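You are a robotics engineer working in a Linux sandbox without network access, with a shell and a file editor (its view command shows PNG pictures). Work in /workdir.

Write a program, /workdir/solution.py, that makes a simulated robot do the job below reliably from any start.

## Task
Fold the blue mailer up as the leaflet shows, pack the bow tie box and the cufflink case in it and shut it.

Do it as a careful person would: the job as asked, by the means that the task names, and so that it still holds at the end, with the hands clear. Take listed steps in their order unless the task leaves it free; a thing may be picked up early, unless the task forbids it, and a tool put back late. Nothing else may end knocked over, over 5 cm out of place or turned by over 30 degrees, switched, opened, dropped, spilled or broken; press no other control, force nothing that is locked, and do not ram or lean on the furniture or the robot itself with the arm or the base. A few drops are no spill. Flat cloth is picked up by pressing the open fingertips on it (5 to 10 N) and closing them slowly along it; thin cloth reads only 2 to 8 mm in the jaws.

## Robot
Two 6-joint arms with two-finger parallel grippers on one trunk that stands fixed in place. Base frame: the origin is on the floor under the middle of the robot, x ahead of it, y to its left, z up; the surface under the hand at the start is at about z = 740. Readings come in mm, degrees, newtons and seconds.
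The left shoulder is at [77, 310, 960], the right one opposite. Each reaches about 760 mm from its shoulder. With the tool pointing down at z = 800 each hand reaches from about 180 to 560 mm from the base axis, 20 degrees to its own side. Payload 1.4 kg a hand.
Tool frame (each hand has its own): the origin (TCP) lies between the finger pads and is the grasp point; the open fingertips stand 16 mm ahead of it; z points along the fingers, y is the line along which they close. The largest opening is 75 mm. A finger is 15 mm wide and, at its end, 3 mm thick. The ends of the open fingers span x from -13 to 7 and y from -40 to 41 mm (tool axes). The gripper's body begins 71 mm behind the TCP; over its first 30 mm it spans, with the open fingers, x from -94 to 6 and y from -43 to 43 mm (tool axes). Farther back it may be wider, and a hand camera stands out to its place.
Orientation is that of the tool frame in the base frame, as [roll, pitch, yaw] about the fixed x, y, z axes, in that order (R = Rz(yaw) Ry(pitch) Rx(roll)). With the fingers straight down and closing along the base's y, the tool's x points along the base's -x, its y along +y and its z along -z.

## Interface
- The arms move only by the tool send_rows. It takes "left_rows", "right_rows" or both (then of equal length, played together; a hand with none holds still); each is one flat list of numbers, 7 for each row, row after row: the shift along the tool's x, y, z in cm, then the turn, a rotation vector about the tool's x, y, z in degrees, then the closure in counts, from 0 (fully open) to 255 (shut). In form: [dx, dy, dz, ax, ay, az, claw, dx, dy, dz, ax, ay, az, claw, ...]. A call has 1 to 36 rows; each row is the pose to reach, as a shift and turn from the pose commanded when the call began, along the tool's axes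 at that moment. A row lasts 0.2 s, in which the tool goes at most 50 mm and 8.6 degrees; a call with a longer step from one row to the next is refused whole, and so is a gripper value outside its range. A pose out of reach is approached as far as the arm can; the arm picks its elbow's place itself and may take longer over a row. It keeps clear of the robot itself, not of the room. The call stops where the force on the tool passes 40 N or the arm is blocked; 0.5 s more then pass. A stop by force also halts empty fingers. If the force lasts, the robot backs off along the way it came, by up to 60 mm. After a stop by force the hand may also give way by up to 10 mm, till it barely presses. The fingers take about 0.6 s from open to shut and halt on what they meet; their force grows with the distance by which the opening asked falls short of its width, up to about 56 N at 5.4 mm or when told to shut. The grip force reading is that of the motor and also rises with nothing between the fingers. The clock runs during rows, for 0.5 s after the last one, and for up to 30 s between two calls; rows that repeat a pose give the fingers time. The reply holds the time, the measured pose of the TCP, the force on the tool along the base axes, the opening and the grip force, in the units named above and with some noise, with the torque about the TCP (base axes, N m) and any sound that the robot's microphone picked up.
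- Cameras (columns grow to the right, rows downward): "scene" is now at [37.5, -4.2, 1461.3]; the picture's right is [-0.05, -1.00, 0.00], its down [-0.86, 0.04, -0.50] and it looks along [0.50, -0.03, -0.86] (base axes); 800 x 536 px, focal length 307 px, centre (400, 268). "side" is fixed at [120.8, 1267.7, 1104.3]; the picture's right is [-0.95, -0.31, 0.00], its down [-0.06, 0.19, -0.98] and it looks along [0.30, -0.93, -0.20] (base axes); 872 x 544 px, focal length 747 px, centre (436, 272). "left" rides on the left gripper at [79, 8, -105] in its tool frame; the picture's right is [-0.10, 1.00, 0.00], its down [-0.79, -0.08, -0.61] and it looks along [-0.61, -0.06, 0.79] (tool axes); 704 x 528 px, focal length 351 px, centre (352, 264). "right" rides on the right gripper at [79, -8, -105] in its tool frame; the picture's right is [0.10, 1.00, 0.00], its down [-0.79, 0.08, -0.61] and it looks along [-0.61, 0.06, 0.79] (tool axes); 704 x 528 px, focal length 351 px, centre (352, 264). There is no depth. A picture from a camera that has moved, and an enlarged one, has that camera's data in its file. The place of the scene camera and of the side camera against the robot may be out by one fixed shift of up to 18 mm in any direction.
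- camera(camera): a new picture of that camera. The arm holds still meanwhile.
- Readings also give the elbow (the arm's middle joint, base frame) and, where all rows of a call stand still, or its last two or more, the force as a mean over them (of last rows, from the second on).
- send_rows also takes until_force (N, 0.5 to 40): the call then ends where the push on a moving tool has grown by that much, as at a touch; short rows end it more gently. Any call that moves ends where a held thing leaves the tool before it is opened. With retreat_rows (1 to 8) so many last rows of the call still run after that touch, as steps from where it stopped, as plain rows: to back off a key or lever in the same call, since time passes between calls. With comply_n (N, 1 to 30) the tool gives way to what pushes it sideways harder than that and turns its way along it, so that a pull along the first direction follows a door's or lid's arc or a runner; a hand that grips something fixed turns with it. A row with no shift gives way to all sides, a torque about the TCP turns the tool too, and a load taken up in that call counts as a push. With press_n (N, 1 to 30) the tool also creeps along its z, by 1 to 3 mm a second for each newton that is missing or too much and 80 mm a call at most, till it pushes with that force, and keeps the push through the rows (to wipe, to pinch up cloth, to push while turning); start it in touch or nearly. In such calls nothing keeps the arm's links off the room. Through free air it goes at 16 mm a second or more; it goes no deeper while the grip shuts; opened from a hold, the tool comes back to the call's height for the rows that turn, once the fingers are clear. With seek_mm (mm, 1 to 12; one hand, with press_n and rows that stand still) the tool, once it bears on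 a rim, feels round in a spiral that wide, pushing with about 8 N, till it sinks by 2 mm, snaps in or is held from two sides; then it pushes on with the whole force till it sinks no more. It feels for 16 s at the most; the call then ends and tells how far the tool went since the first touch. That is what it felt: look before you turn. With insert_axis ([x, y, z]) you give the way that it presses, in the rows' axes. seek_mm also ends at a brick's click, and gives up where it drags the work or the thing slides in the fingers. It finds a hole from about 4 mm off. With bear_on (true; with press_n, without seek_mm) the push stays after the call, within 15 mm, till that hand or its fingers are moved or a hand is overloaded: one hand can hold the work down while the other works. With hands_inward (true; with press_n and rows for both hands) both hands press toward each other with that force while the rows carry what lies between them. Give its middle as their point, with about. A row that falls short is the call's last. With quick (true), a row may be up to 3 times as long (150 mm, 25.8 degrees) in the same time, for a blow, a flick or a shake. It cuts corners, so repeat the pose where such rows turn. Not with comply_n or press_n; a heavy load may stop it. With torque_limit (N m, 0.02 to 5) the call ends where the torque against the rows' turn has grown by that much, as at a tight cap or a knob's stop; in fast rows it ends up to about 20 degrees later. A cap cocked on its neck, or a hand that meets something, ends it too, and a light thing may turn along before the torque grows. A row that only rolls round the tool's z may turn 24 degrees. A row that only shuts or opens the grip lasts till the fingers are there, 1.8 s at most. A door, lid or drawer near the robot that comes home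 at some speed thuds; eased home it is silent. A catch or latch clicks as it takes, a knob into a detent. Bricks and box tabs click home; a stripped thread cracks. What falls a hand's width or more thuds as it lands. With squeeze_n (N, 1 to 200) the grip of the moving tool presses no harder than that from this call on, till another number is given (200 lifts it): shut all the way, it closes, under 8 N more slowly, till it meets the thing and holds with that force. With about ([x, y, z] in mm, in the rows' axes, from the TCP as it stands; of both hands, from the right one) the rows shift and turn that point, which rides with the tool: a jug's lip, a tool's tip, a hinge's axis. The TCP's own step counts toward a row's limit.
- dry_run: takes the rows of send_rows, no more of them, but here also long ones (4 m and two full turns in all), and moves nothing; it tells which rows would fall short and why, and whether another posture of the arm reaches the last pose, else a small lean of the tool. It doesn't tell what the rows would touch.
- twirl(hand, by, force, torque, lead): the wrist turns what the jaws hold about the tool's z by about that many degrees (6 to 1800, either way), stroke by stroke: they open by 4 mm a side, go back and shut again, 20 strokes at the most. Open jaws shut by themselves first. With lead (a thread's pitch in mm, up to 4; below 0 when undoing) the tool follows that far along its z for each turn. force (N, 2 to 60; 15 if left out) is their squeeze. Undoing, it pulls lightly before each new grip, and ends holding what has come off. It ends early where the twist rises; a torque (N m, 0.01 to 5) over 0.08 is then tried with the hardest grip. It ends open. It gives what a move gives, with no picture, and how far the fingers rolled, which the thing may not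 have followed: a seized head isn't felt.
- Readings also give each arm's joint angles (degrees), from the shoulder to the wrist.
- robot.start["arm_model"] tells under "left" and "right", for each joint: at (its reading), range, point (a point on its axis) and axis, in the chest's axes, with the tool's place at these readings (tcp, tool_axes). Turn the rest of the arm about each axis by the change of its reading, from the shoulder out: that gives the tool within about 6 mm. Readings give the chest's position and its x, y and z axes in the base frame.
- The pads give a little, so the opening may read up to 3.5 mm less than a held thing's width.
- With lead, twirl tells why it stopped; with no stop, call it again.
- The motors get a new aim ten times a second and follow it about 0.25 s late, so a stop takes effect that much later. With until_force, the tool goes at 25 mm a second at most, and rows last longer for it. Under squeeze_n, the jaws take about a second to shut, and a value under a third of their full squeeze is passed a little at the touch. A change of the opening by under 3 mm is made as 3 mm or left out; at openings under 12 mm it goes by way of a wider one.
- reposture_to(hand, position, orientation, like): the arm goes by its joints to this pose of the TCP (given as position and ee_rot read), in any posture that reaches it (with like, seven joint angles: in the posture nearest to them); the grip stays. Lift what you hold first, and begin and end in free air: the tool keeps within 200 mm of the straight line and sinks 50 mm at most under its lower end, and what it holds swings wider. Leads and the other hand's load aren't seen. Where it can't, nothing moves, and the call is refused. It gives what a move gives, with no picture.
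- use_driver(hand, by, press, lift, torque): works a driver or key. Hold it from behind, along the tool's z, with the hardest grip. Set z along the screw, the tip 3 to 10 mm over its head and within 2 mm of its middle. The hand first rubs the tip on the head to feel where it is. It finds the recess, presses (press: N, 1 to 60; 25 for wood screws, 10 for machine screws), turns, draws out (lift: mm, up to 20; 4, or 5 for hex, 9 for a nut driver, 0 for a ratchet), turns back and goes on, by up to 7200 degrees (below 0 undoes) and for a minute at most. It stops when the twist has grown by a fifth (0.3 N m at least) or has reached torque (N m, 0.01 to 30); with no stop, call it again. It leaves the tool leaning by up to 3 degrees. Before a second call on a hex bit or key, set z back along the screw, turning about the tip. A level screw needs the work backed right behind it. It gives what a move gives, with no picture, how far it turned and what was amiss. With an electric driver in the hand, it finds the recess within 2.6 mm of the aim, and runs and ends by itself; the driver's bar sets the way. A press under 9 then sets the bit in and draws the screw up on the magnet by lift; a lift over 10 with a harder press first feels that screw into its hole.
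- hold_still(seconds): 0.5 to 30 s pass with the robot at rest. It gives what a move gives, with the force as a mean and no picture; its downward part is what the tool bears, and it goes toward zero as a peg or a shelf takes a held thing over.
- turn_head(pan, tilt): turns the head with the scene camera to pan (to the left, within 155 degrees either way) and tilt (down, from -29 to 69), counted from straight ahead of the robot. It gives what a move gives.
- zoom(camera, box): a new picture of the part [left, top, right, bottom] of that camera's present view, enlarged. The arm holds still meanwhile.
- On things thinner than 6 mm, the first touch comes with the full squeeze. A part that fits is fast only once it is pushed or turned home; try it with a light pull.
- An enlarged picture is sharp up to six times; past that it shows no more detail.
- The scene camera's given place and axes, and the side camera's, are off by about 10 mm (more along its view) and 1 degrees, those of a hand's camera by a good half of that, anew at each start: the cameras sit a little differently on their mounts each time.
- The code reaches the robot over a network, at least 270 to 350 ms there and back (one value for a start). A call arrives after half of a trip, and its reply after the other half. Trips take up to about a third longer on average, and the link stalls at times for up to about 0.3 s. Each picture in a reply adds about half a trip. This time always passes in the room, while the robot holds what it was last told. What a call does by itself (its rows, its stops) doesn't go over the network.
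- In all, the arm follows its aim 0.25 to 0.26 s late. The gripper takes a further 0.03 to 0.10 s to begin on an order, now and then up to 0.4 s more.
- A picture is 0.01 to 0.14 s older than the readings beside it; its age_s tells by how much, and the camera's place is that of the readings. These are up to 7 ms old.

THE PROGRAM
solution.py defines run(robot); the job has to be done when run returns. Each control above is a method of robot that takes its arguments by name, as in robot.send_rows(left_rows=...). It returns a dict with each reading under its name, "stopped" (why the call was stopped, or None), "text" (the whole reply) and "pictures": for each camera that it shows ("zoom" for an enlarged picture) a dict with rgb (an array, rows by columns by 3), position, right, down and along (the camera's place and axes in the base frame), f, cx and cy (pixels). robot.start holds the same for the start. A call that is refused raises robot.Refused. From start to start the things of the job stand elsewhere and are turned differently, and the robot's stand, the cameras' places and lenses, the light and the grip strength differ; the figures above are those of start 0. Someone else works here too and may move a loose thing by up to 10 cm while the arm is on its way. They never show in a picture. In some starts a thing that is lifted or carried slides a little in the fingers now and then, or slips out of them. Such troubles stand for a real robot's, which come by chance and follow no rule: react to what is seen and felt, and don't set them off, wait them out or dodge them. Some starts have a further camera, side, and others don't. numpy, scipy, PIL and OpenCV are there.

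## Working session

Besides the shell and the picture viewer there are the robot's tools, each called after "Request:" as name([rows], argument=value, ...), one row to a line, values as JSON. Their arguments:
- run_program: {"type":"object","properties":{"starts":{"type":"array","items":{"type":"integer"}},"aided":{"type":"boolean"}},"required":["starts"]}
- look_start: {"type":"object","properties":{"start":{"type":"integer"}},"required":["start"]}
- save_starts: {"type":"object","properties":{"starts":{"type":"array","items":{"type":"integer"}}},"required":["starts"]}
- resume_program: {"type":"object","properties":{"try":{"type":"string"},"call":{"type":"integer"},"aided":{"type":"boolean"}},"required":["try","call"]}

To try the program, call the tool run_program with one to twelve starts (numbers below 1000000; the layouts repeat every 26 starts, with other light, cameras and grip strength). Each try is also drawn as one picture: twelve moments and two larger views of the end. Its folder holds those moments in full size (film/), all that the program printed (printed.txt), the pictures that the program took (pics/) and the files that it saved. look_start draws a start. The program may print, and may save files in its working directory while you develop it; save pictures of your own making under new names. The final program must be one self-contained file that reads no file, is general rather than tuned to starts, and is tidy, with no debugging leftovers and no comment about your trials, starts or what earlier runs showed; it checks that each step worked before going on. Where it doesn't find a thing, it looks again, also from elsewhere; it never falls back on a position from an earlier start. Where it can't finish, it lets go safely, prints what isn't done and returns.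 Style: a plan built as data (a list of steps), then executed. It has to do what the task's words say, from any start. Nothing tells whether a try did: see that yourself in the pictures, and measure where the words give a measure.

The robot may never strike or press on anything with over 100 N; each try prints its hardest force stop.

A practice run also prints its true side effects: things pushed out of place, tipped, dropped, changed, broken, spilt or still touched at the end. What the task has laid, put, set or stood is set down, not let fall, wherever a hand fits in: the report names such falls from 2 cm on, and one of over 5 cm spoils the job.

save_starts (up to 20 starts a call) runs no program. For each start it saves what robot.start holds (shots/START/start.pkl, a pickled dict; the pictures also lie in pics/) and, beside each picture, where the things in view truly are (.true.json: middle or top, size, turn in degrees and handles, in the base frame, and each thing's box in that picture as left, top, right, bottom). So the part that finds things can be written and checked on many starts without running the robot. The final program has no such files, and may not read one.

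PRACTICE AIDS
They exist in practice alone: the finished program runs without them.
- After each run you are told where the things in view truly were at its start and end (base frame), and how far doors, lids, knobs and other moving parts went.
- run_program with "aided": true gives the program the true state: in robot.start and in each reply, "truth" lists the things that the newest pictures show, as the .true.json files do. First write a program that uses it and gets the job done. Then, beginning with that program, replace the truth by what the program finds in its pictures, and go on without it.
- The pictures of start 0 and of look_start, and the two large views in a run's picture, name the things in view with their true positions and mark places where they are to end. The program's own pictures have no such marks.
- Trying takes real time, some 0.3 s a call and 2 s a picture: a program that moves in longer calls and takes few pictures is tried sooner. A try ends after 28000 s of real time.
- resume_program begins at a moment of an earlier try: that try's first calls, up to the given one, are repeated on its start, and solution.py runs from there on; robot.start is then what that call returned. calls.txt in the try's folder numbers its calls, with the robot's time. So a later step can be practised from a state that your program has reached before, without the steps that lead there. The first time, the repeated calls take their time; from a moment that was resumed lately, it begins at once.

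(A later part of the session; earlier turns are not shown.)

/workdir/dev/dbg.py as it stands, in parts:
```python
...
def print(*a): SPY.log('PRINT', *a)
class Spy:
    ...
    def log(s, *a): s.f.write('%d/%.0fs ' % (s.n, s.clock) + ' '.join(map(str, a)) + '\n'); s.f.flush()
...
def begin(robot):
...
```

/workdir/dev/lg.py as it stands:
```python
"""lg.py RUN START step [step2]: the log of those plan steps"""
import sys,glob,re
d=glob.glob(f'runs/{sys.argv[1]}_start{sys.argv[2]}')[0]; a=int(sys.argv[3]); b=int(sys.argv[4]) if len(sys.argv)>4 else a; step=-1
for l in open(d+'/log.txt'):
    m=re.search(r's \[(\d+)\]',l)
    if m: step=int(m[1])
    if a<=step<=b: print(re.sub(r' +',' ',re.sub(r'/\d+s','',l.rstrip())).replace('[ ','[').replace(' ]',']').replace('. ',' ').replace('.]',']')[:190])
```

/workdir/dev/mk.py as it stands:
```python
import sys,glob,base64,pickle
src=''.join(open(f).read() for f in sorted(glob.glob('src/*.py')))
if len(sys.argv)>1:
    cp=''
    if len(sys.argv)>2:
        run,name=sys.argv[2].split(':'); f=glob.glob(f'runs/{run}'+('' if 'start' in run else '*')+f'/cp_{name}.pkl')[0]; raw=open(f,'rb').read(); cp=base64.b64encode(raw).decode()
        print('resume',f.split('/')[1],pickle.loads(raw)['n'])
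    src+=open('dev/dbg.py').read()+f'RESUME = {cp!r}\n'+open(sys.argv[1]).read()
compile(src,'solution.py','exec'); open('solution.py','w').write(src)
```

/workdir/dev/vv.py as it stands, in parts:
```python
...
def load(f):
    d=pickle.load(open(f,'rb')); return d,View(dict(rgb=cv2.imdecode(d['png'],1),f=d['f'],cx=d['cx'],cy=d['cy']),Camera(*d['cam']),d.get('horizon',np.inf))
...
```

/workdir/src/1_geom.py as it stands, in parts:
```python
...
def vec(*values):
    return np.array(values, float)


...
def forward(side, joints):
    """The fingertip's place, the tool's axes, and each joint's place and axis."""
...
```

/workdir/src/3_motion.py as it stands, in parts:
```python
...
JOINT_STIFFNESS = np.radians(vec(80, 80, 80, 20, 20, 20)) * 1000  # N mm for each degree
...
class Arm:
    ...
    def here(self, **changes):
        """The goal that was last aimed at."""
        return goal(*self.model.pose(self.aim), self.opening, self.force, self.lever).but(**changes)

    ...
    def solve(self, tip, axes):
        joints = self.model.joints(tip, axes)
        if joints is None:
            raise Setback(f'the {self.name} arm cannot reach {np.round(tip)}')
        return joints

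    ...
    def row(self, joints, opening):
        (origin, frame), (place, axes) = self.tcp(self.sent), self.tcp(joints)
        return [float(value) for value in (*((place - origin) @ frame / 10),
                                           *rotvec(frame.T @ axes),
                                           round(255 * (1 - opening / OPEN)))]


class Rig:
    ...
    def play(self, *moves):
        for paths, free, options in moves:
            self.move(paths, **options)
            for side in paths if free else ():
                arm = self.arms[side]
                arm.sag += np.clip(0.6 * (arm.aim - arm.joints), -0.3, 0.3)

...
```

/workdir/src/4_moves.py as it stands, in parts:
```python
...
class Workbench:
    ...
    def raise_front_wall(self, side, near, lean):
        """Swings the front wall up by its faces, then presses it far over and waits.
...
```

```bash
cd /workdir && for s in 0 2 10 12; do python3 dev/lg.py 052 $s 5 5 | grep -v '^[0-9]* *[lr]\[' | cut -c1-150 | head -12; done; python3 dev/lg.py 052 2 8 8 | cut -c1-170 | head -14; python3 dev/lg.py 052 5 8 8 | cut -c1-170; python3 dev/lg.py 052 3 3 3 | cut -c1-150
```

```text
53 [5] lay the blank out between the hands
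58 see 0.99 [422.7 -93.8 -13.6] err [-4.3 -5.8 0.4] t0 B=0/?
63 see 0.94 [410.9 -95.5 -10.1] err [-4.1 -6.5 -0.1] t0 B=0/?
68 see 0.92 [408.3 -97.2 -8.7] err [-3.7 -6.2 0.3] t0 B=0/?
73 see 0.91 [406.7 -97.9 -7.5] err [-4.3 -5.9 0.5] t0 B=0/?
78 see 0.92 [406.3 -98.2 -7] err [-3.7 -6.2 0] t0 B=0/?
67 [5] lay the blank out between the hands
72 see 0.91 [401.9 -59.1 -45.6] err [30.9 17.9 -1.6] t0 B=-0/?
77 see 0.89 [416.5 -86.3 -14.6] err [30.5 17.7 -1.6] t0 B=-1/?
82 see 0.88 [418.3 -94.4 -8.8] err [30.3 17.6 -0.8] t0 B=-1/?
87 see 0.88 [418.7 -97.3 -6.1] err [29.7 17.7 -1.1] t0 B=-1/?
67 [5] lay the blank out between the hands
67 PRINT lay the blank out between the hands: the blank cannot be reached with both hands
75 see 0.98 [542.4 44.2 30.8] err [-9.6 -24.8 -0.2] t0 B=0/-0
75 PRINT lay the blank out between the hands: the blank cannot be reached with both hands
83 see 0.98 [542.4 44.2 30.8] err [-9.6 -24.8 -0.2] t0 B=0/-0
83 PRINT lay the blank out between the hands: the blank cannot be reached with both hands
91 see 0.98 [542.4 44.2 30.8] err [-9.6 -24.8 -0.2] t0 B=0/-0
91 PRINT lay the blank out between the hands: the blank cannot be reached with both hands
99 see 0.98 [542.4 44.2 30.8] err [-9.6 -24.8 -0.2] t0 B=0/-0
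99 PRINT lay the blank out between the hands: the blank cannot be reached with both hands
107 see 0.98 [542.4 44.2 30.8] err [-9.6 -24.8 -0.2] t0 B=0/-0
107 PRINT lay the blank out between the hands: the blank cannot be reached with both hands
63 [5] lay the blank out between the hands
68 see 0.96 [352.4 -40.4 -80.9] err [12.4 10.6 -0.9] t0 B=0/?
73 see 0.95 [352.5 -52.6 -80.4] err [12.5 10.4 -0.4] t0 B=-0/?
78 see 0.95 [352.3 -54.8 -80.4] err [12.3 10.2 -0.4] t0 B=0/?
81 !! left hand out of reach, approached as far as the arm can: row 10 (row 10: the arm would meet the robot's body; short by 3.0 mm and 0.0 degrees)
81 PRINT lay the blank out between the hands: a move was stopped: out of reach
82 !! left hand out of reach, approached as far as the arm can: row 3 (row 3: the arm would meet the robot's body; short by 8.0 mm and 0.0 degrees)
90 see 0.95 [347.4 -59.8 -81.3] err [12.4 10.2 -0.3] t0 B=0/?
95 see 0.96 [349.6 -59.3 -81] err [12.6 10.7 -1] t0 B=0/?
100 see 0.95 [349.7 -59.4 -81] err [12.7 10.6 -1] t0 B=0/?
105 see 0.95 [349.9 -59.2 -81] err [12.9 10.8 -1] t0 B=0/?
110 see 0.95 [350 -59 -80.9] err [13 11 -0.9] t0 B=-0/?
101 [8] raise the back wall
104  r[0.8 -22.8 4.3] F[1 -2 18] w0.0 F=14 T=15 M[387 -114 741] y-5 t0
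105  l[-4.7 56.4 66.9] F[-2 2 6] w0.0 B=93 F=14 T=17 M[387 -114 741] y-5 t0
107  l[-6 11 32.3] F[-3 7 13] w0.0 B=146 F=13 L=-5 lbe=-25 rbe=-25 T=18 M[387 -114 741] y-5 t0
108  l[0.7 145.4 93.9] F[2 -1 -4] w0.0 F=13 B=86 T=17 rbe=-11 lbe=-11 M[387 -114 741] y-5 t0
109  r[-7.1 -80.6 83.6] F[0 1 -3] w0.0 F=13 B=85 T=17 rbe=-11 lbe=-11 M[387 -113 741] y-5 t0
111 PRINT raise the back wall: the mailer is not in view
112  l[-180 480.9 238.8] F[-1 -2 -3] w0.0 F=13 T=17 lbe=-11 B=85 M[387 -113 741] y-5 t0
113  r[-95.9 -315.3 238.4] F[1 -2 -2] w0.0 F=13 T=17 lbe=-11 B=85 M[387 -113 741] y-5 t0
114  l[-180.3 480.9 168.3] F[2 2 2] w0.0 F=13 T=17 lbe=-11 B=85 M[387 -113 741] y-5 t0
116  r[-95.5 -314.9 169.1] F[-0 -1 2] w0.0 F=13 T=17 lbe=-11 B=85 M[387 -113 741] y-5 t0
119 PRINT raise the back wall: the mailer is not in view
120  l[-181.1 479.9 239.7] F[-2 -2 -4] w0.0 F=13 T=17 lbe=-11 B=85 M[387 -113 741] y-5 t0
121  r[-91 -316.8 243] F[-1 1 -2] w0.0 F=13 T=17 lbe=-11 B=85 M[387 -113 741] y-5 t0
126 [8] raise the back wall
129  l[-4.9 -26.6 1.6] F[-1 -4 21] w0.0 F=15 T=12 M[376 79 741] y-173 t0
130  r[-0.7 56.8 56.6] F[0 2 2] w0.0 B=97 F=15 T=17 M[376 79 741] y-173 t0
132  r[1.1 15.9 27.4] F[3 11 13] w0.0 B=152 F=14 L=-9 lbe=-48 rbe=-48 T=18 M[376 79 741] y-173 t0
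133  r[-1.2 143.5 94] F[-3 -1 -3] w0.0 F=14 B=91 T=17 lbe=-25 rbe=-25 M[376 79 741] y-173 t0
134  l[6.1 -81.7 79.9] F[2 1 -2] w0.0 F=16 B=91 T=17 lbe=-25 rbe=-25 M[376 78 741] y-174 t0
136 see 0.85 [397.5 94.3 -174.3] err [21.5 16.3 -0.3] t0 B=91/91 T=16/17 lbe=-24/? rbe=-25/-25 F!22/16
35 [3] move the bow tie box out of the way
37 item bow 1.00 [556.7 383.2 119.8] err [15.7 6.2 -1.2] z749 t0
39 item bow 1.00 [553.2 385.6 119.8] err [12.2 8.6 -1.2] z749 t0
40  l[-133.3 -198.9 35.2] F[-1 -0 1] w70.0 M[467 150 741] y-163 t0 bow[541 377 749] y-59 t0 cuf[519 -406 751] y-173 t0
41  l[-134.1 -202 3] F[1 1 1] w70.0 M[467 150 741] y-163 t0 bow[541 377 749] y-59 t0 cuf[519 -406 751] y-173 t0
42  l[-136.7 -201 2.6] F[-3 -0 1] w49.0 M[467 150 741] y-163 t0 bow[543 378 750] y-60 t0 cuf[519 -406 751] y-173 t0
43  l[2.2 -319.5 34.9] F[-1 1 1] w48.9 M[467 150 741] y-163 t0 bow[377 455 782] y90 t1 cuf[519 -406 751] y-173 t0
44  l[3.9 -320.6 26.9] F[-0 1 1] w48.9 M[467 150 741] y-163 t0 bow[375 455 773] y90 t1 cuf[519 -406 751] y-173 t0
45  l[4.7 -320 3.7] F[-0 0 3] w48.9 M[467 150 741] y-163 t0 bow[374 455 750] y90 t1 cuf[519 -406 751] y-173 t0
46  l[2.6 -320.9 3.8] F[0 0 1] w56.8 M[467 150 741] y-163 t0 bow[374 455 749] y90 t0 cuf[519 -406 751] y-173 t0
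47  l[3.5 -321.1 88.6] F[1 0 -2] w56.8 M[467 150 741] y-163 t0 bow[375 455 749] y90 t0 cuf[519 -406 751] y-173 t0
49 see 1.00 [479.2 156.6 -163.9] err [12.2 6.6 -0.9] t0 B=0/-0
51 item bow 0.38 [389.2 453.8 95.3] err [14.2 -1.2 5.3] z749 t0
53 item bow 0.39 [389.1 453.8 95.6] err [14.1 -1.2 5.6] z749 t0
55 item bow 0.22 [539.1 -379.9 6.3] err [164.1 -834.9 -83.7] z749 t0
56 PRINT move the bow tie box out of the way: the bow tie box is not in view
57  l[114.9 -285.5 239.7] F[2 -0 -4] w74.8 M[467 150 741] y-163 t0 bow[375 455 749] y90 t0 cuf[519 -406 751] y-173 t0
58  r[335.4 483.2 240] F[0 -0 -3] w75.0 M[467 150 741] y-163 t0 bow[375 455 749] y90 t0 cuf[519 -406 751] y-173 t0
59  l[115.7 -285.9 169.8] F[-3 -0 1] w74.8 M[467 150 741] y-163 t0 bow[375 455 749] y90 t0 cuf[519 -406 751] y-173 t0
61  r[337.3 482.9 169.5] F[-1 0 3] w75.0 M[467 150 741] y-163 t0 bow[375 455 749] y90 t0 cuf[519 -406 751] y-173 t0
64 item bow 0.65 [392 453.7 89.6] err [17 -1.3 -0.4] z749 t0
```

```bash
cd /workdir && python3 - <<'E'
import json,glob
for s in range(26):
    T=json.load(open(glob.glob(f'shots/{s}/**/*scene*.true.json',recursive=True)[0]))
    T=T if isinstance(T,list) else T.get('things',T)
    d={t['name']:t for t in T}
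    f=lambda n:'%4.0f %4.0f %4.0f'%(*d[n]['centre'][:2],d[n]['yaw']) if n in d else '-'
    print(s,f('blue mailer'),'|',f('bow tie box'),'|',f('cufflink case'),'|',[ (n,[round(x) for x in d[n]['centre']]) for n in d if 'mailer' not in n and n not in('bow tie box','cufflink case')])
E
```

```text
0  479  -92  -23 |  473  455  -57 |  477 -418 -136 | []
1  417 -130  -12 |  495  308  -13 |  450 -498  -16 | []
2  474  107  -57 |  426  407  -28 |  355 -130 -104 | []
3  467  150 -163 |  541  377  -59 |  519 -406 -173 | []
4  447    2   38 |  533  450   56 |  506 -296  116 | []
5  369  -16 -108 |  599  265 -139 |  318 -315  -94 | []
6  479   24  -60 |  353  306   23 |  511 -413   86 | []
7  426  -64 -128 |  303  322  -12 |  359 -355  140 | []
8  475  -46  -26 |  485  340   73 |  373 -247  162 | []
9  349   -9  -67 |  513  305   89 |  268 -333   47 | []
10  552   69   31 |  589  399  170 |  520 -401  176 | []
11  404   32  125 |  418  324  175 |  401 -388   32 | []
12  329   11  -82 |  335  408  -90 |  321 -333  -99 | []
13  399   20  -76 |  471  278   81 |  536 -231   69 | []
14  386    7  -48 |  372  307 -112 |  224 -293   41 | []
15  508  -26   46 |  525  390  122 |  510 -256 -168 | []
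16  372  -27  -83 |  512  273 -146 |  273 -410   21 | []
17  364  -75  -26 |  558  273   92 |  527 -327   98 | []
18  365  -35  -70 |  516  264  -38 |  335 -439 -107 | []
19  511  108  140 |  606  332  113 |  457 -252  -84 | []
20  404   44  -89 |  325  457  139 |  346 -343   76 | []
21  406   62  -25 |  355  410  -63 |  363 -246   12 | []
22  433  -52  -89 |  623  231   66 |  551 -270  177 | []
23  512  134 -164 |  355  379 -103 |  420 -297   97 | []
24  423   53  -34 |  315  457  155 |  309 -130   96 | []
25  506   49    2 |  539  423  -60 |  368 -342   36 | []
```

```bash
cd /workdir && ls runs/052_start2/pics | tail -12; ls runs/052_start2/view_* | tail -3; python3 dev/vv.py 052_start3:51 052_start3:64 052_start5:281 052_start5:269
```

```text
126_zoom.json
126_zoom.png
129_zoom.json
129_zoom.png
139_zoom.json
139_zoom.png
148_zoom.json
148_zoom.png
157_zoom.json
157_zoom.png
166_zoom.json
166_zoom.png
runs/052_start2/view_087.pkl
runs/052_start2/view_094.pkl
runs/052_start2/view_101.pkl
052_start3:51 0.62 [392.  453.6  89.7]
052_start3:64 0.65 [392.  453.7  89.5]
052_start5:281 0.40 [352.  470.6 119.9]
052_start5:269 0.60 [360.1 456.6 119.9]
```

View /workdir/view/s.png

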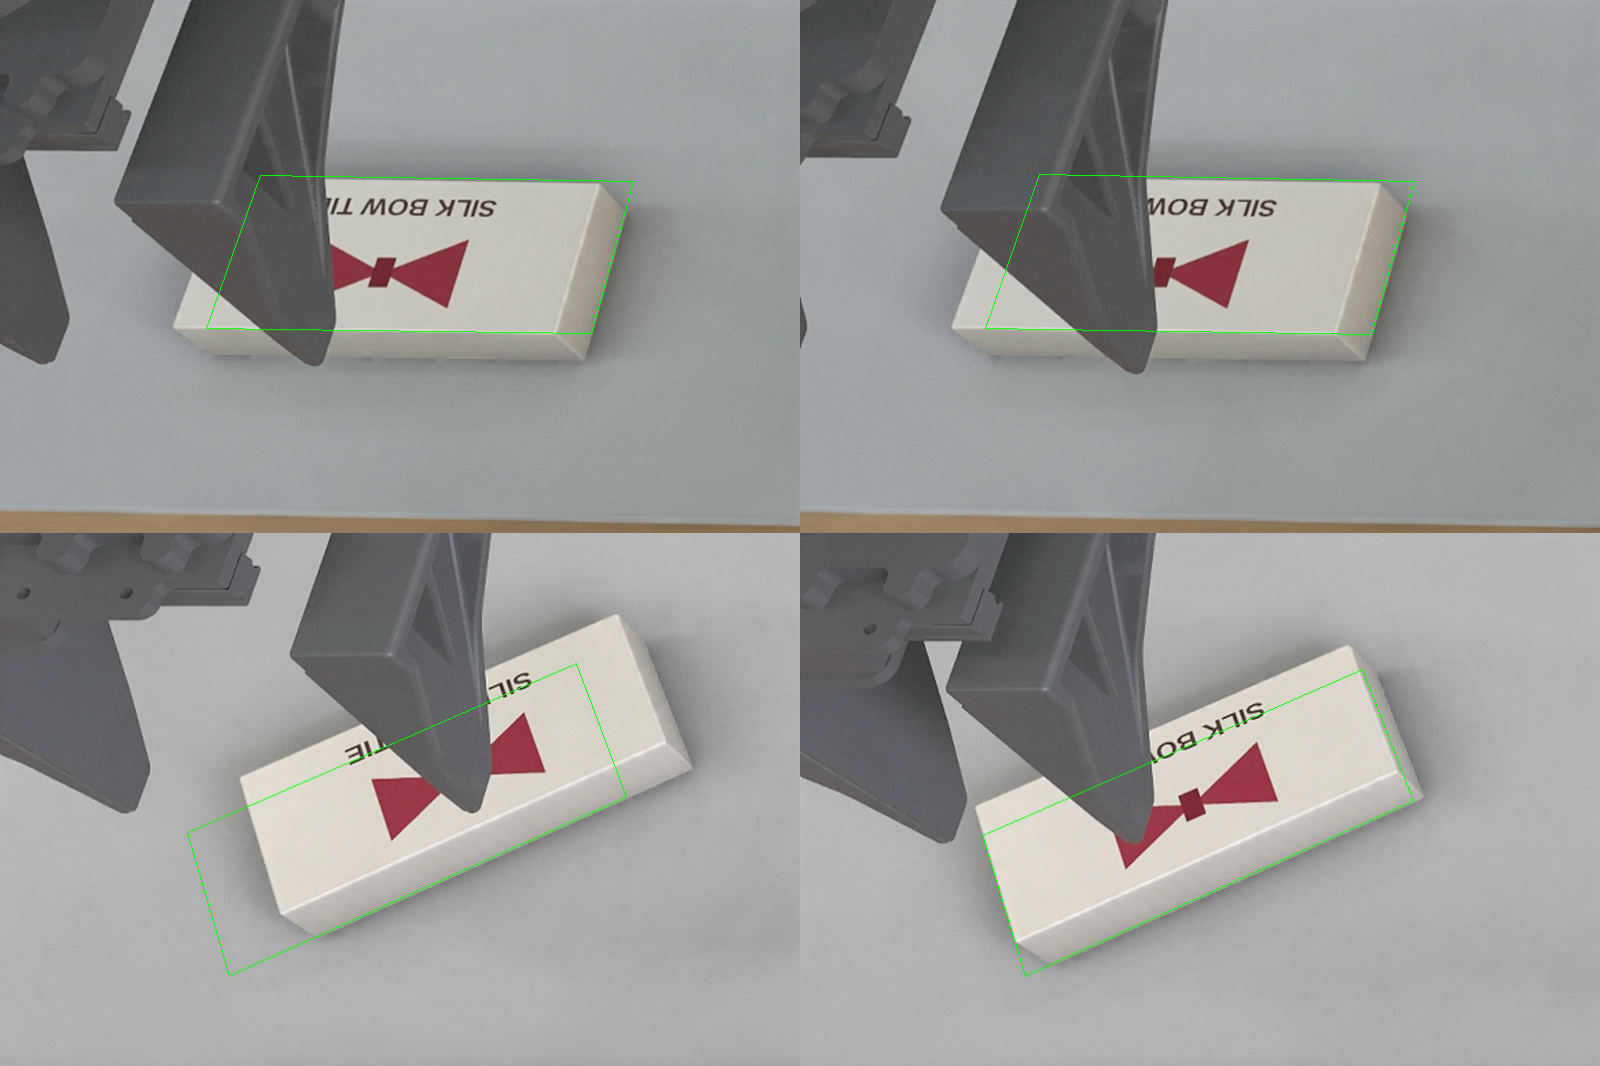

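```bash
cd /workdir && ls runs/052_start2/pics | sed -n '1,200p' | tr '\n' ' ' | tail -c 500; python3 - <<'E'
import cv2,numpy as np
a=cv2.imread('/workdir/runs/052_start2/pics/129_zoom.png'); b=cv2.imread('/workdir/runs/052_start2/pics/139_zoom.png')
cv2.imwrite('/workdir/view/s.png',np.hstack([cv2.resize(a,(750,500)),cv2.resize(b,(750,500))]))
E
```

```text
 082_zoom.png 083_zoom.json 083_zoom.png 086_zoom.json 086_zoom.png 090_zoom.json 090_zoom.png 093_zoom.json 093_zoom.png 097_zoom.json 097_zoom.png 099_zoom.json 099_zoom.png 103_zoom.json 103_zoom.png 105_zoom.json 105_zoom.png 109_zoom.json 109_zoom.png 111_zoom.json 111_zoom.png 117_zoom.json 117_zoom.png 120_zoom.json 120_zoom.png 126_zoom.json 126_zoom.png 129_zoom.json 129_zoom.png 139_zoom.json 139_zoom.png 148_zoom.json 148_zoom.png 157_zoom.json 157_zoom.png 166_zoom.json 166_zoom.png 
```

View /workdir/view/s.png

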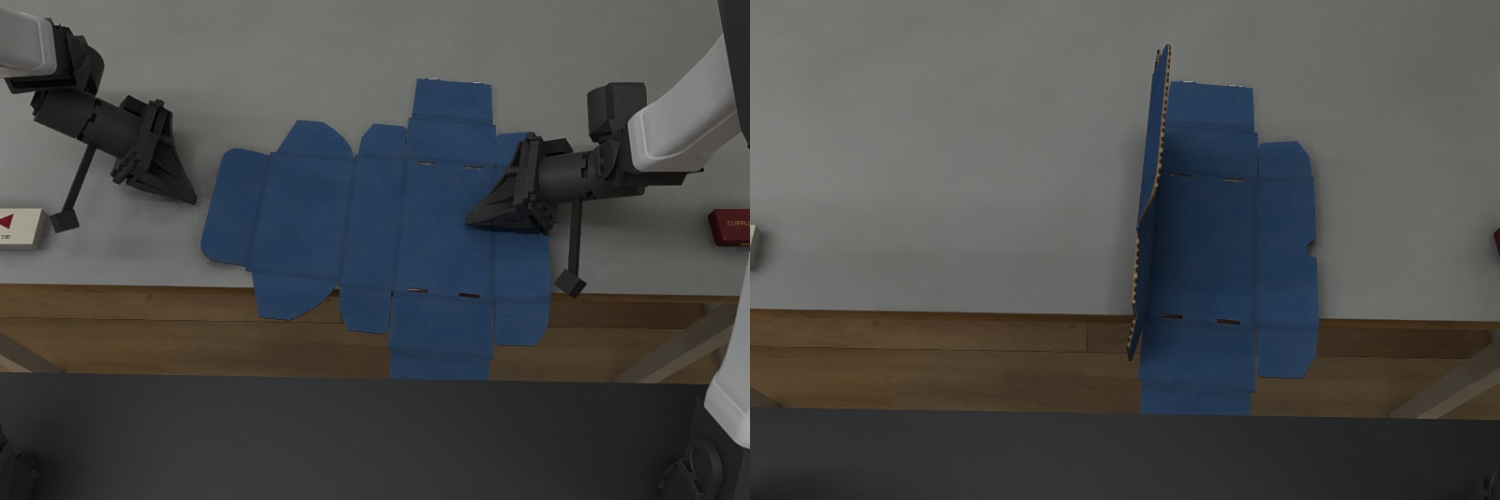

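```bash
cd /workdir
cat > dev/x.py <<'E'
def run(robot):
    j=begin(robot); j.step=9; s=j.rig.robot
    moves=j.raise_front_wall(-j.lid_side, j.lid_side*X, 0)
    last={k:a.here() for k,a in j.arms.items()}; keys=[]
    for m in moves:
        for i in range(max(map(len,m.paths.values()))):
            last={**last,**{k:p[min(i,len(p)-1)] for k,p in m.paths.items()}}; keys.append(last)
    def cmd(a,g):
        q=a.solve(g.tip,g.axes); tip,_,h=forward(a.side,q)
        return q+a.sag+vec(*(np.cross(ax,tip+g.lever-p)@g.force for p,ax in h))/JOINT_STIFFNESS
    rows={a.name+'_rows':[v for k in keys for v in a.row(cmd(a,k[a.side]),k[a.side].opening)] for a in j.arms.values()}
    t=time.time(); r=s.dry_run(**rows); s.log(len(keys),time.time()-t,{k:v for k,v in r.items() if k!='pictures'})
    try: j.rig.play(*moves)
    except Setback as e: s.log({k:v for k,v in s.last.items() if k!='pictures'})
    for a in j.arms.values(): s.log(a.name, a.joints, a.aim)
    r=s.hold_still(seconds=1); s.log(r['text'])
E
python3 dev/mk.py dev/x.py 052_start3:9
```

```text
resume 052_start3 109
```

Request:
resume_program(try="052_start3", call=109, aided=true)

```text
start 3: the program ran to its end; ended at 245 s after 9 calls; force stops 0; side effects: none; picture: runs/053_start3/film.png
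truly, at the start (base frame, mm): blue mailer middle [467.0, 150.0, 741.0], turned -163.0 degrees; bow tie box middle [541.0, 377.0, 749.0], turned -59.0 degrees; blue mailer inside top [468.0, 146.0, 743.0], turned -163.0 degrees; cufflink case middle [519.0, -406.0, 751.0], turned -173.0 degrees; blue mailer front wall middle [440.0, 238.0, 741.0], turned to 0.0 degrees (shut 90.0, open 0.0); blue mailer right front ear middle [324.0, 202.0, 741.0], turned to -0.0 degrees (shut 90.0, open 0.0); blue mailer right lid wing middle [413.0, -58.0, 741.0], turned to 0.0 degrees (shut 90.0, open 0.0)
truly, at the end (base frame, mm): blue mailer middle [404.0, 95.0, 742.0], turned -177.0 degrees; bow tie box middle [375.0, 455.0, 749.0], turned 90.0 degrees; blue mailer inside top [404.0, 91.0, 743.0], turned -177.0 degrees; cufflink case middle [386.0, -475.0, 751.0], turned -89.0 degrees; blue mailer back wall middle [408.0, 30.0, 775.0], turned to 79.6 degrees (shut 90.0, open 0.0); blue mailer lid middle [409.0, 13.0, 864.0], turned to -0.6 degrees (shut 90.0, open 0.0); blue mailer front wall middle [400.0, 158.0, 774.0], turned to 83.1 degrees (shut 90.0, open 0.0); blue mailer left lid wing middle [521.0, 19.0, 864.0], turned to 0.1 degrees (shut 90.0, open 0.0); blue mailer right lid wing middle [297.0, 6.0, 864.0], turned to 0.1 degrees (shut 90.0, open 0.0); blue mailer left back ear middle [529.0, 32.0, 772.0], turned to -11.7 degrees (shut 90.0, open 0.0); blue mailer right back ear middle [288.0, 18.0, 772.0], turned to -11.7 degrees (shut 90.0, open 0.0); blue mailer tuck flap middle [410.0, 5.0, 950.0], turned to 17.2 degrees (shut 90.0, open 0.0); blue mailer left front ear middle [522.0, 165.0, 773.0], turned to -0.8 degrees (shut 90.0, open 0.0); blue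 mailer right front ear middle [279.0, 151.0, 773.0], turned to -0.8 degrees (shut 90.0, open 0.0); blue mailer left outer wall middle [536.0, 103.0, 742.0], turned to 0.0 degrees (shut 90.0, open 0.0); blue mailer right outer wall middle [272.0, 87.0, 741.0], turned to -0.1 degrees (shut 90.0, open 0.0)
truly, parts that move: blue mailer front wall turns from 90 (shut) to 0 (open) degrees: 0 at the start, 0 to 140 on the way, 83.1 at the end; blue mailer right front ear turns from 90 (shut) to 0 (open) degrees: -0 at the start, -7.6 to -0 on the way, -0.8 at the end; blue mailer right lid wing turns from 90 (shut) to 0 (open) degrees: 0 at the start, 0 to 0.1 on the way, 0.1 at the end; blue mailer left front ear turns from 90 (shut) to 0 (open) degrees: -0 at the start, -7.6 to -0 on the way, -0.8 at the end; blue mailer right outer wall turns from 90 (shut) to 0 (open) degrees: -0 at the start, -0.1 to 0.1 on the way, -0.1 at the end; blue mailer right wall top turns from 90 (shut) to 0 (open) degrees: -0 at the start, -0 to -0 on the way, -0 at the end; blue mailer right inner wall turns from 90 (shut) to 0 (open) degrees: -0 at the start, -0 to -0 on the way, -0 at the end; blue mailer left outer wall turns from 90 (shut) to 0 (open) degrees: -0 at the start, -0 to 0.2 on the way, 0 at the end
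```

```bash
cd /workdir && cut -c1-1500 runs/053_start3/log.txt
```

```text
110/213s 26 0.4508795738220215 {'stopped': None, 'text': 'every row is in reach', 'every row is in reach': '', 'truth': [{'name': 'blue mailer', 'centre': [405.0, 98.0, 742.0], 'size': [196.0, 118.0, 3.0], 'yaw': -177.0, 'tilt': 0, 'foot_top_z': [740.0, 743.0]}, {'name': 'bow tie box', 'centre': [375.0, 455.0, 749.0], 'size': [110.0, 50.0, 19.0], 'yaw': 90.0, 'tilt': 0, 'foot_top_z': [740.0, 759.0]}, {'name': 'blue mailer inside', 'top': [405.0, 94.0, 743.0], 'size': [152.0, 91.0], 'yaw': -177.0}, {'name': 'cufflink case', 'centre': [386.0, -475.0, 751.0], 'size': [66.0, 46.0, 22.0], 'yaw': -89.0, 'tilt': 0, 'foot_top_z': [740.0, 762.0]}, {'name': 'blue mailer right front ear', 'centre': [280.0, 183.0, 749.0], 'handles': [[260.0, 178.0, 748.0]], 'moves': 'turns', 'axis': [-0.04, 0.97, 0.24], 'pivot': [306.0, 186.0, 750.0], 'now': 0.0, 'shut_open': [90.0, 0.0]}, {'name': 'blue mailer front wall', 'centre': [401.0, 189.0, 749.0], 'moves': 'turns', 'axis': [1.0, 0.04, 0.0], 'pivot': [403.0, 157.0, 742.0], 'now': 13.7, 'shut_open': [90.0, 0.0]}, {'name': 'blue mailer right outer wall', 'centre': [273.0, 92.0, 741.0], 'moves': 'turns', 'axis': [-0.04, 1.0, 0.0], 'pivot': [307.0, 93.0, 742.0], 'now': -0.0, 'shut_open': [90.0, 0.0]}, {'name': 'blue mailer right wall top', 'centre': [237.0, 90.0, 741.0], 'moves': 'turns', 'axis': [-0.04, 1.0, 0.0], 'pivot': [240.0, 90.0, 741.0], 'now': -0.0, 'shut_open': [90.0, 0.0]}, {'name': 'blue mailer left front ear', 'centre': [522.0, 193.0, 74
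117/243s left [16.7 33.8 86.9 58.7 85.7 16.6] [17.2 33.4 87.5 58.4 85.8 17. ]
117/243s right [21.  42.9 98.7 17.9 46.4 27.5] [21.4 42.3 99.1 17.8 46.7 28.1]
118/245s clock: 244.6
left_position: [405.7, 169.5, 866.7]
left_ee_rot: [-175.7, -0.7, 179.9]
left_force: [-0.6, -0.3, -2.2]
left_mean force: [-0.61, -0.15, -1.43]
left_wrist_torque: [0.02, -0.05, 0.06]
left_grip_width: 35.6
left_grasp_force: 0.1
left_joint angles: [16.7, 33.8, 0.0, 86.8, 58.8, 85.7, 16.6]
left_elbow: [220.0, 252.1, 1178.9]
right_position: [410.7, -26.7, 815.5]
right_ee_rot: [132.8, 0.7, -178.6]
right_force: [3.5, 1.2, -2.0]
right_mean force: [3.45, 1.69, -1.38]
right_wrist_torque: [-0.05, -0.1, -0.04]
right_grip_width: 0.0
right_grasp_force: 45.5
right_joint angles: [21.0, 43.0, 0.0, 98.7, 17.9, 46.5, 27.5]
right_elbow: [247.2, -228.1, 1153.0]
chest position: [-0.0, 0.0, 960.0]
chest axes: [[1.0, 0.0, 0.0], [0.0, 1.0, 0.0], [0.0, 0.0, 1.0]]
head pan, tilt: [0.1, 61.9]
```

```bash
cd /workdir && sed -n '113,117p' runs/052_start3/calls.txt; sed -n '80,83p' runs/052_start12/calls.txt; grep -h 'out of reach, app' runs/*/log.txt | cut -c1-220 | sort | uniq | tail -12
```

```text
113 223.4 s send_rows
114 226.9 s send_rows
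115 229.2 s send_rows
116 230.8 s send_rows
117 233.0 s send_rows
80 140.9 s zoom
81 143.9 s send_rows
82 145.4 s send_rows
83 147.4 s send_rows
   !! left hand out of reach, approached as far as the arm can: row 1 (row 1: joint 5 at its end (1 is at the shoulder); short by 4.0 mm and 5.0 degrees)
   !! left hand out of reach, approached as far as the arm can: row 1 (row 1: joint 5 at its end (1 is at the shoulder); short by 8.0 mm and 0.0 degrees)
   !! left hand out of reach, approached as far as the arm can: row 9 (row 9: joint 5 at its end (1 is at the shoulder); short by 4.0 mm and 2.0 degrees)
113/296s    !! right hand out of reach, approached as far as the arm can: row 3 (row 3: joint 4 at its end (1 is at the shoulder); short by 4.0 mm and 1.0 degrees)
115/229s    !! left hand out of reach, approached as far as the arm can: row 7 (row 7: the arm would meet the other arm; short by 5.0 mm and 0.0 degrees)
116/231s    !! left hand out of reach, approached as far as the arm can: row 1 (row 1: the arm would meet the other arm; short by 7.0 mm and 1.0 degrees)
183/471s    !! right hand out of reach, approached as far as the arm can: row 13 (row 13: the arm would meet the other arm; short by 6.0 mm and 1.0 degrees)
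81/144s    !! left hand out of reach, approached as far as the arm can: row 10 (row 10: the arm would meet the robot's body; short by 3.0 mm and 0.0 degrees)
81/194s    !! right hand out of reach, approached as far as the arm can: row 21 (row 21: joint 6 at its end (1 is at the shoulder); short by 6.0 mm and 3.0 degrees)
82/145s    !! left hand out of reach, approached as far as the arm can: row 3 (row 3: the arm would meet the robot's body; short by 8.0 mm and 0.0 degrees)
93/229s    !! left hand out of reach, approached as far as the arm can: row 13 (row 13: the arm would meet the robot's body; short by 9.0 mm and 0.0 degrees)
94/230s    !! left hand out of reach, approached as far as the arm can: row 1 (row 1: the arm would meet the robot's body; short by 12.0 mm and 0.0 degrees)
```

```bash
cd /workdir && python3 - <<'E'
import pickle,numpy as np
np.set_printoptions(precision=1,suppress=True,linewidth=200)
for s,e in ((0,(-4,-6)),(2,(30,18)),(3,(12,7)),(5,(22,16)),(10,(-10,-25)),(12,(12,11))):
    d=pickle.load(open(f'runs/052_start{s}/cp_3.pkl','rb'))
    print(s,e,'edge',d['rest']['edge'],'mean',np.mean([a['model']['shift'] for a in d['arms'].values()],0))
    for k,a in d['arms'].items(): m=a['model']; print('    ',m['shift'],m['zeros'],m['mount_error'],a['sag'])
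E
```

```text
0 (-4, -6) edge 294.0 mean [ 8.7 -5.1  3.5]
     [ 7.3 -9.4  2.1] [0.1 0.1 1.2 1.6 1.  0.2] [-2.3 -2.7  4.7 -0.1 -0.4  0.3] [-0.   0.4 -0.3 -0.  -0.1 -0.1]
     [10.  -0.9  4.8] [-0.9 -0.1  2.1  1.2 -1.2 -1.7] [ 1.6  0.8 -1.2 -0.2  0.1 -0.5] [ 0.  -0.   0.1 -0.  -0.  -0. ]
2 (30, 18) edge 330.0 mean [41.  19.1  3.6]
     [52.4 16.   2.5] [ 1.6  0.1  1.2  2.4  2.8 -2.5] [ 1.1  5.2  4.1 -0.1  0.  -0.2] [-0.   0.  -0.1 -0.1  0.   0.1]
     [29.7 22.1  4.6] [-0.7 -0.   1.5 -0.9  0.5  2. ] [-5.1  2.4  2.6  0.1  0.4 -0.1] [ 0.1  0.3 -0.1 -0.  -0.  -0.2]
3 (12, 7) edge 308.0 mean [14.8 12.7  5.1]
     [ 9.9 10.3  7.6] [-0.1  0.1  1.6 -2.6 -0.9  1.9] [-1.8  1.9 -2.4  0.7 -0.4 -0.2] [ 0.1 -0.   0.2 -0.2 -0.1  0.1]
     [19.7 15.2  2.6] [-0.5 -0.3  1.6  1.4  0.8 -1.9] [ 3.9 -1.2 -1.6 -0.3 -0.1 -0.6] [-0.3 -0.3  0.3 -0.3 -0.2 -0.3]
5 (22, 16) edge 224.0 mean [25.8 18.8  3.1]
     [36.8 14.5  2.1] [ 1.1 -0.2  1.6  1.6  2.9  1. ] [-3.6  0.7  1.  -0.2  0.4  0.1] [-0.   0.2 -0.2 -0.1 -0.1 -0.1]
     [14.9 23.   4.2] [ 0.2 -0.   1.  -2.   2.1 -2.3] [-3.5  0.9 -2.3 -0.3 -0.2 -0.2] [ 0.1  0.1 -0.2  0.  -0.1 -0. ]
10 (-10, -25) edge 338.0 mean [-17.6 -20.6   4.9]
     [-12.8 -20.6   2.5] [ 1.  -0.5  1.  -2.2  1.5  1.2] [ 12.7   0.7 -11.    0.    0.4  -0.2] [ 0.1 -0.  -0.1  0.3  0.   0.1]
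     [-22.4 -20.6   7.3] [ 0.1  0.1  1.2 -3.3  1.6  3.6] [ 0.6  1.1 -3.2  0.3 -0.4  0. ] [ 0.4 -0.  -0.2 -0.  -0.1 -0.1]
12 (12, 11) edge 150.0 mean [11.9 15.3  3.3]
     [16.8 12.6  1.6] [-0.1  0.3 -0.6  1.  -1.2  0.3] [-2.1 -1.1  6.6 -0.1 -0.4  0.3] [ 0.1 -0.  -0.1 -0.1  0.1 -0.2]
     [ 6.9 17.9  5.1] [-1.1  0.8  0.4 -0.3  0.9  1.2] [ 0.7  0.9 -0.6 -1.  -0.6 -0.1] [-0.   0.  -0.1 -0.  -0.1 -0.1]
```

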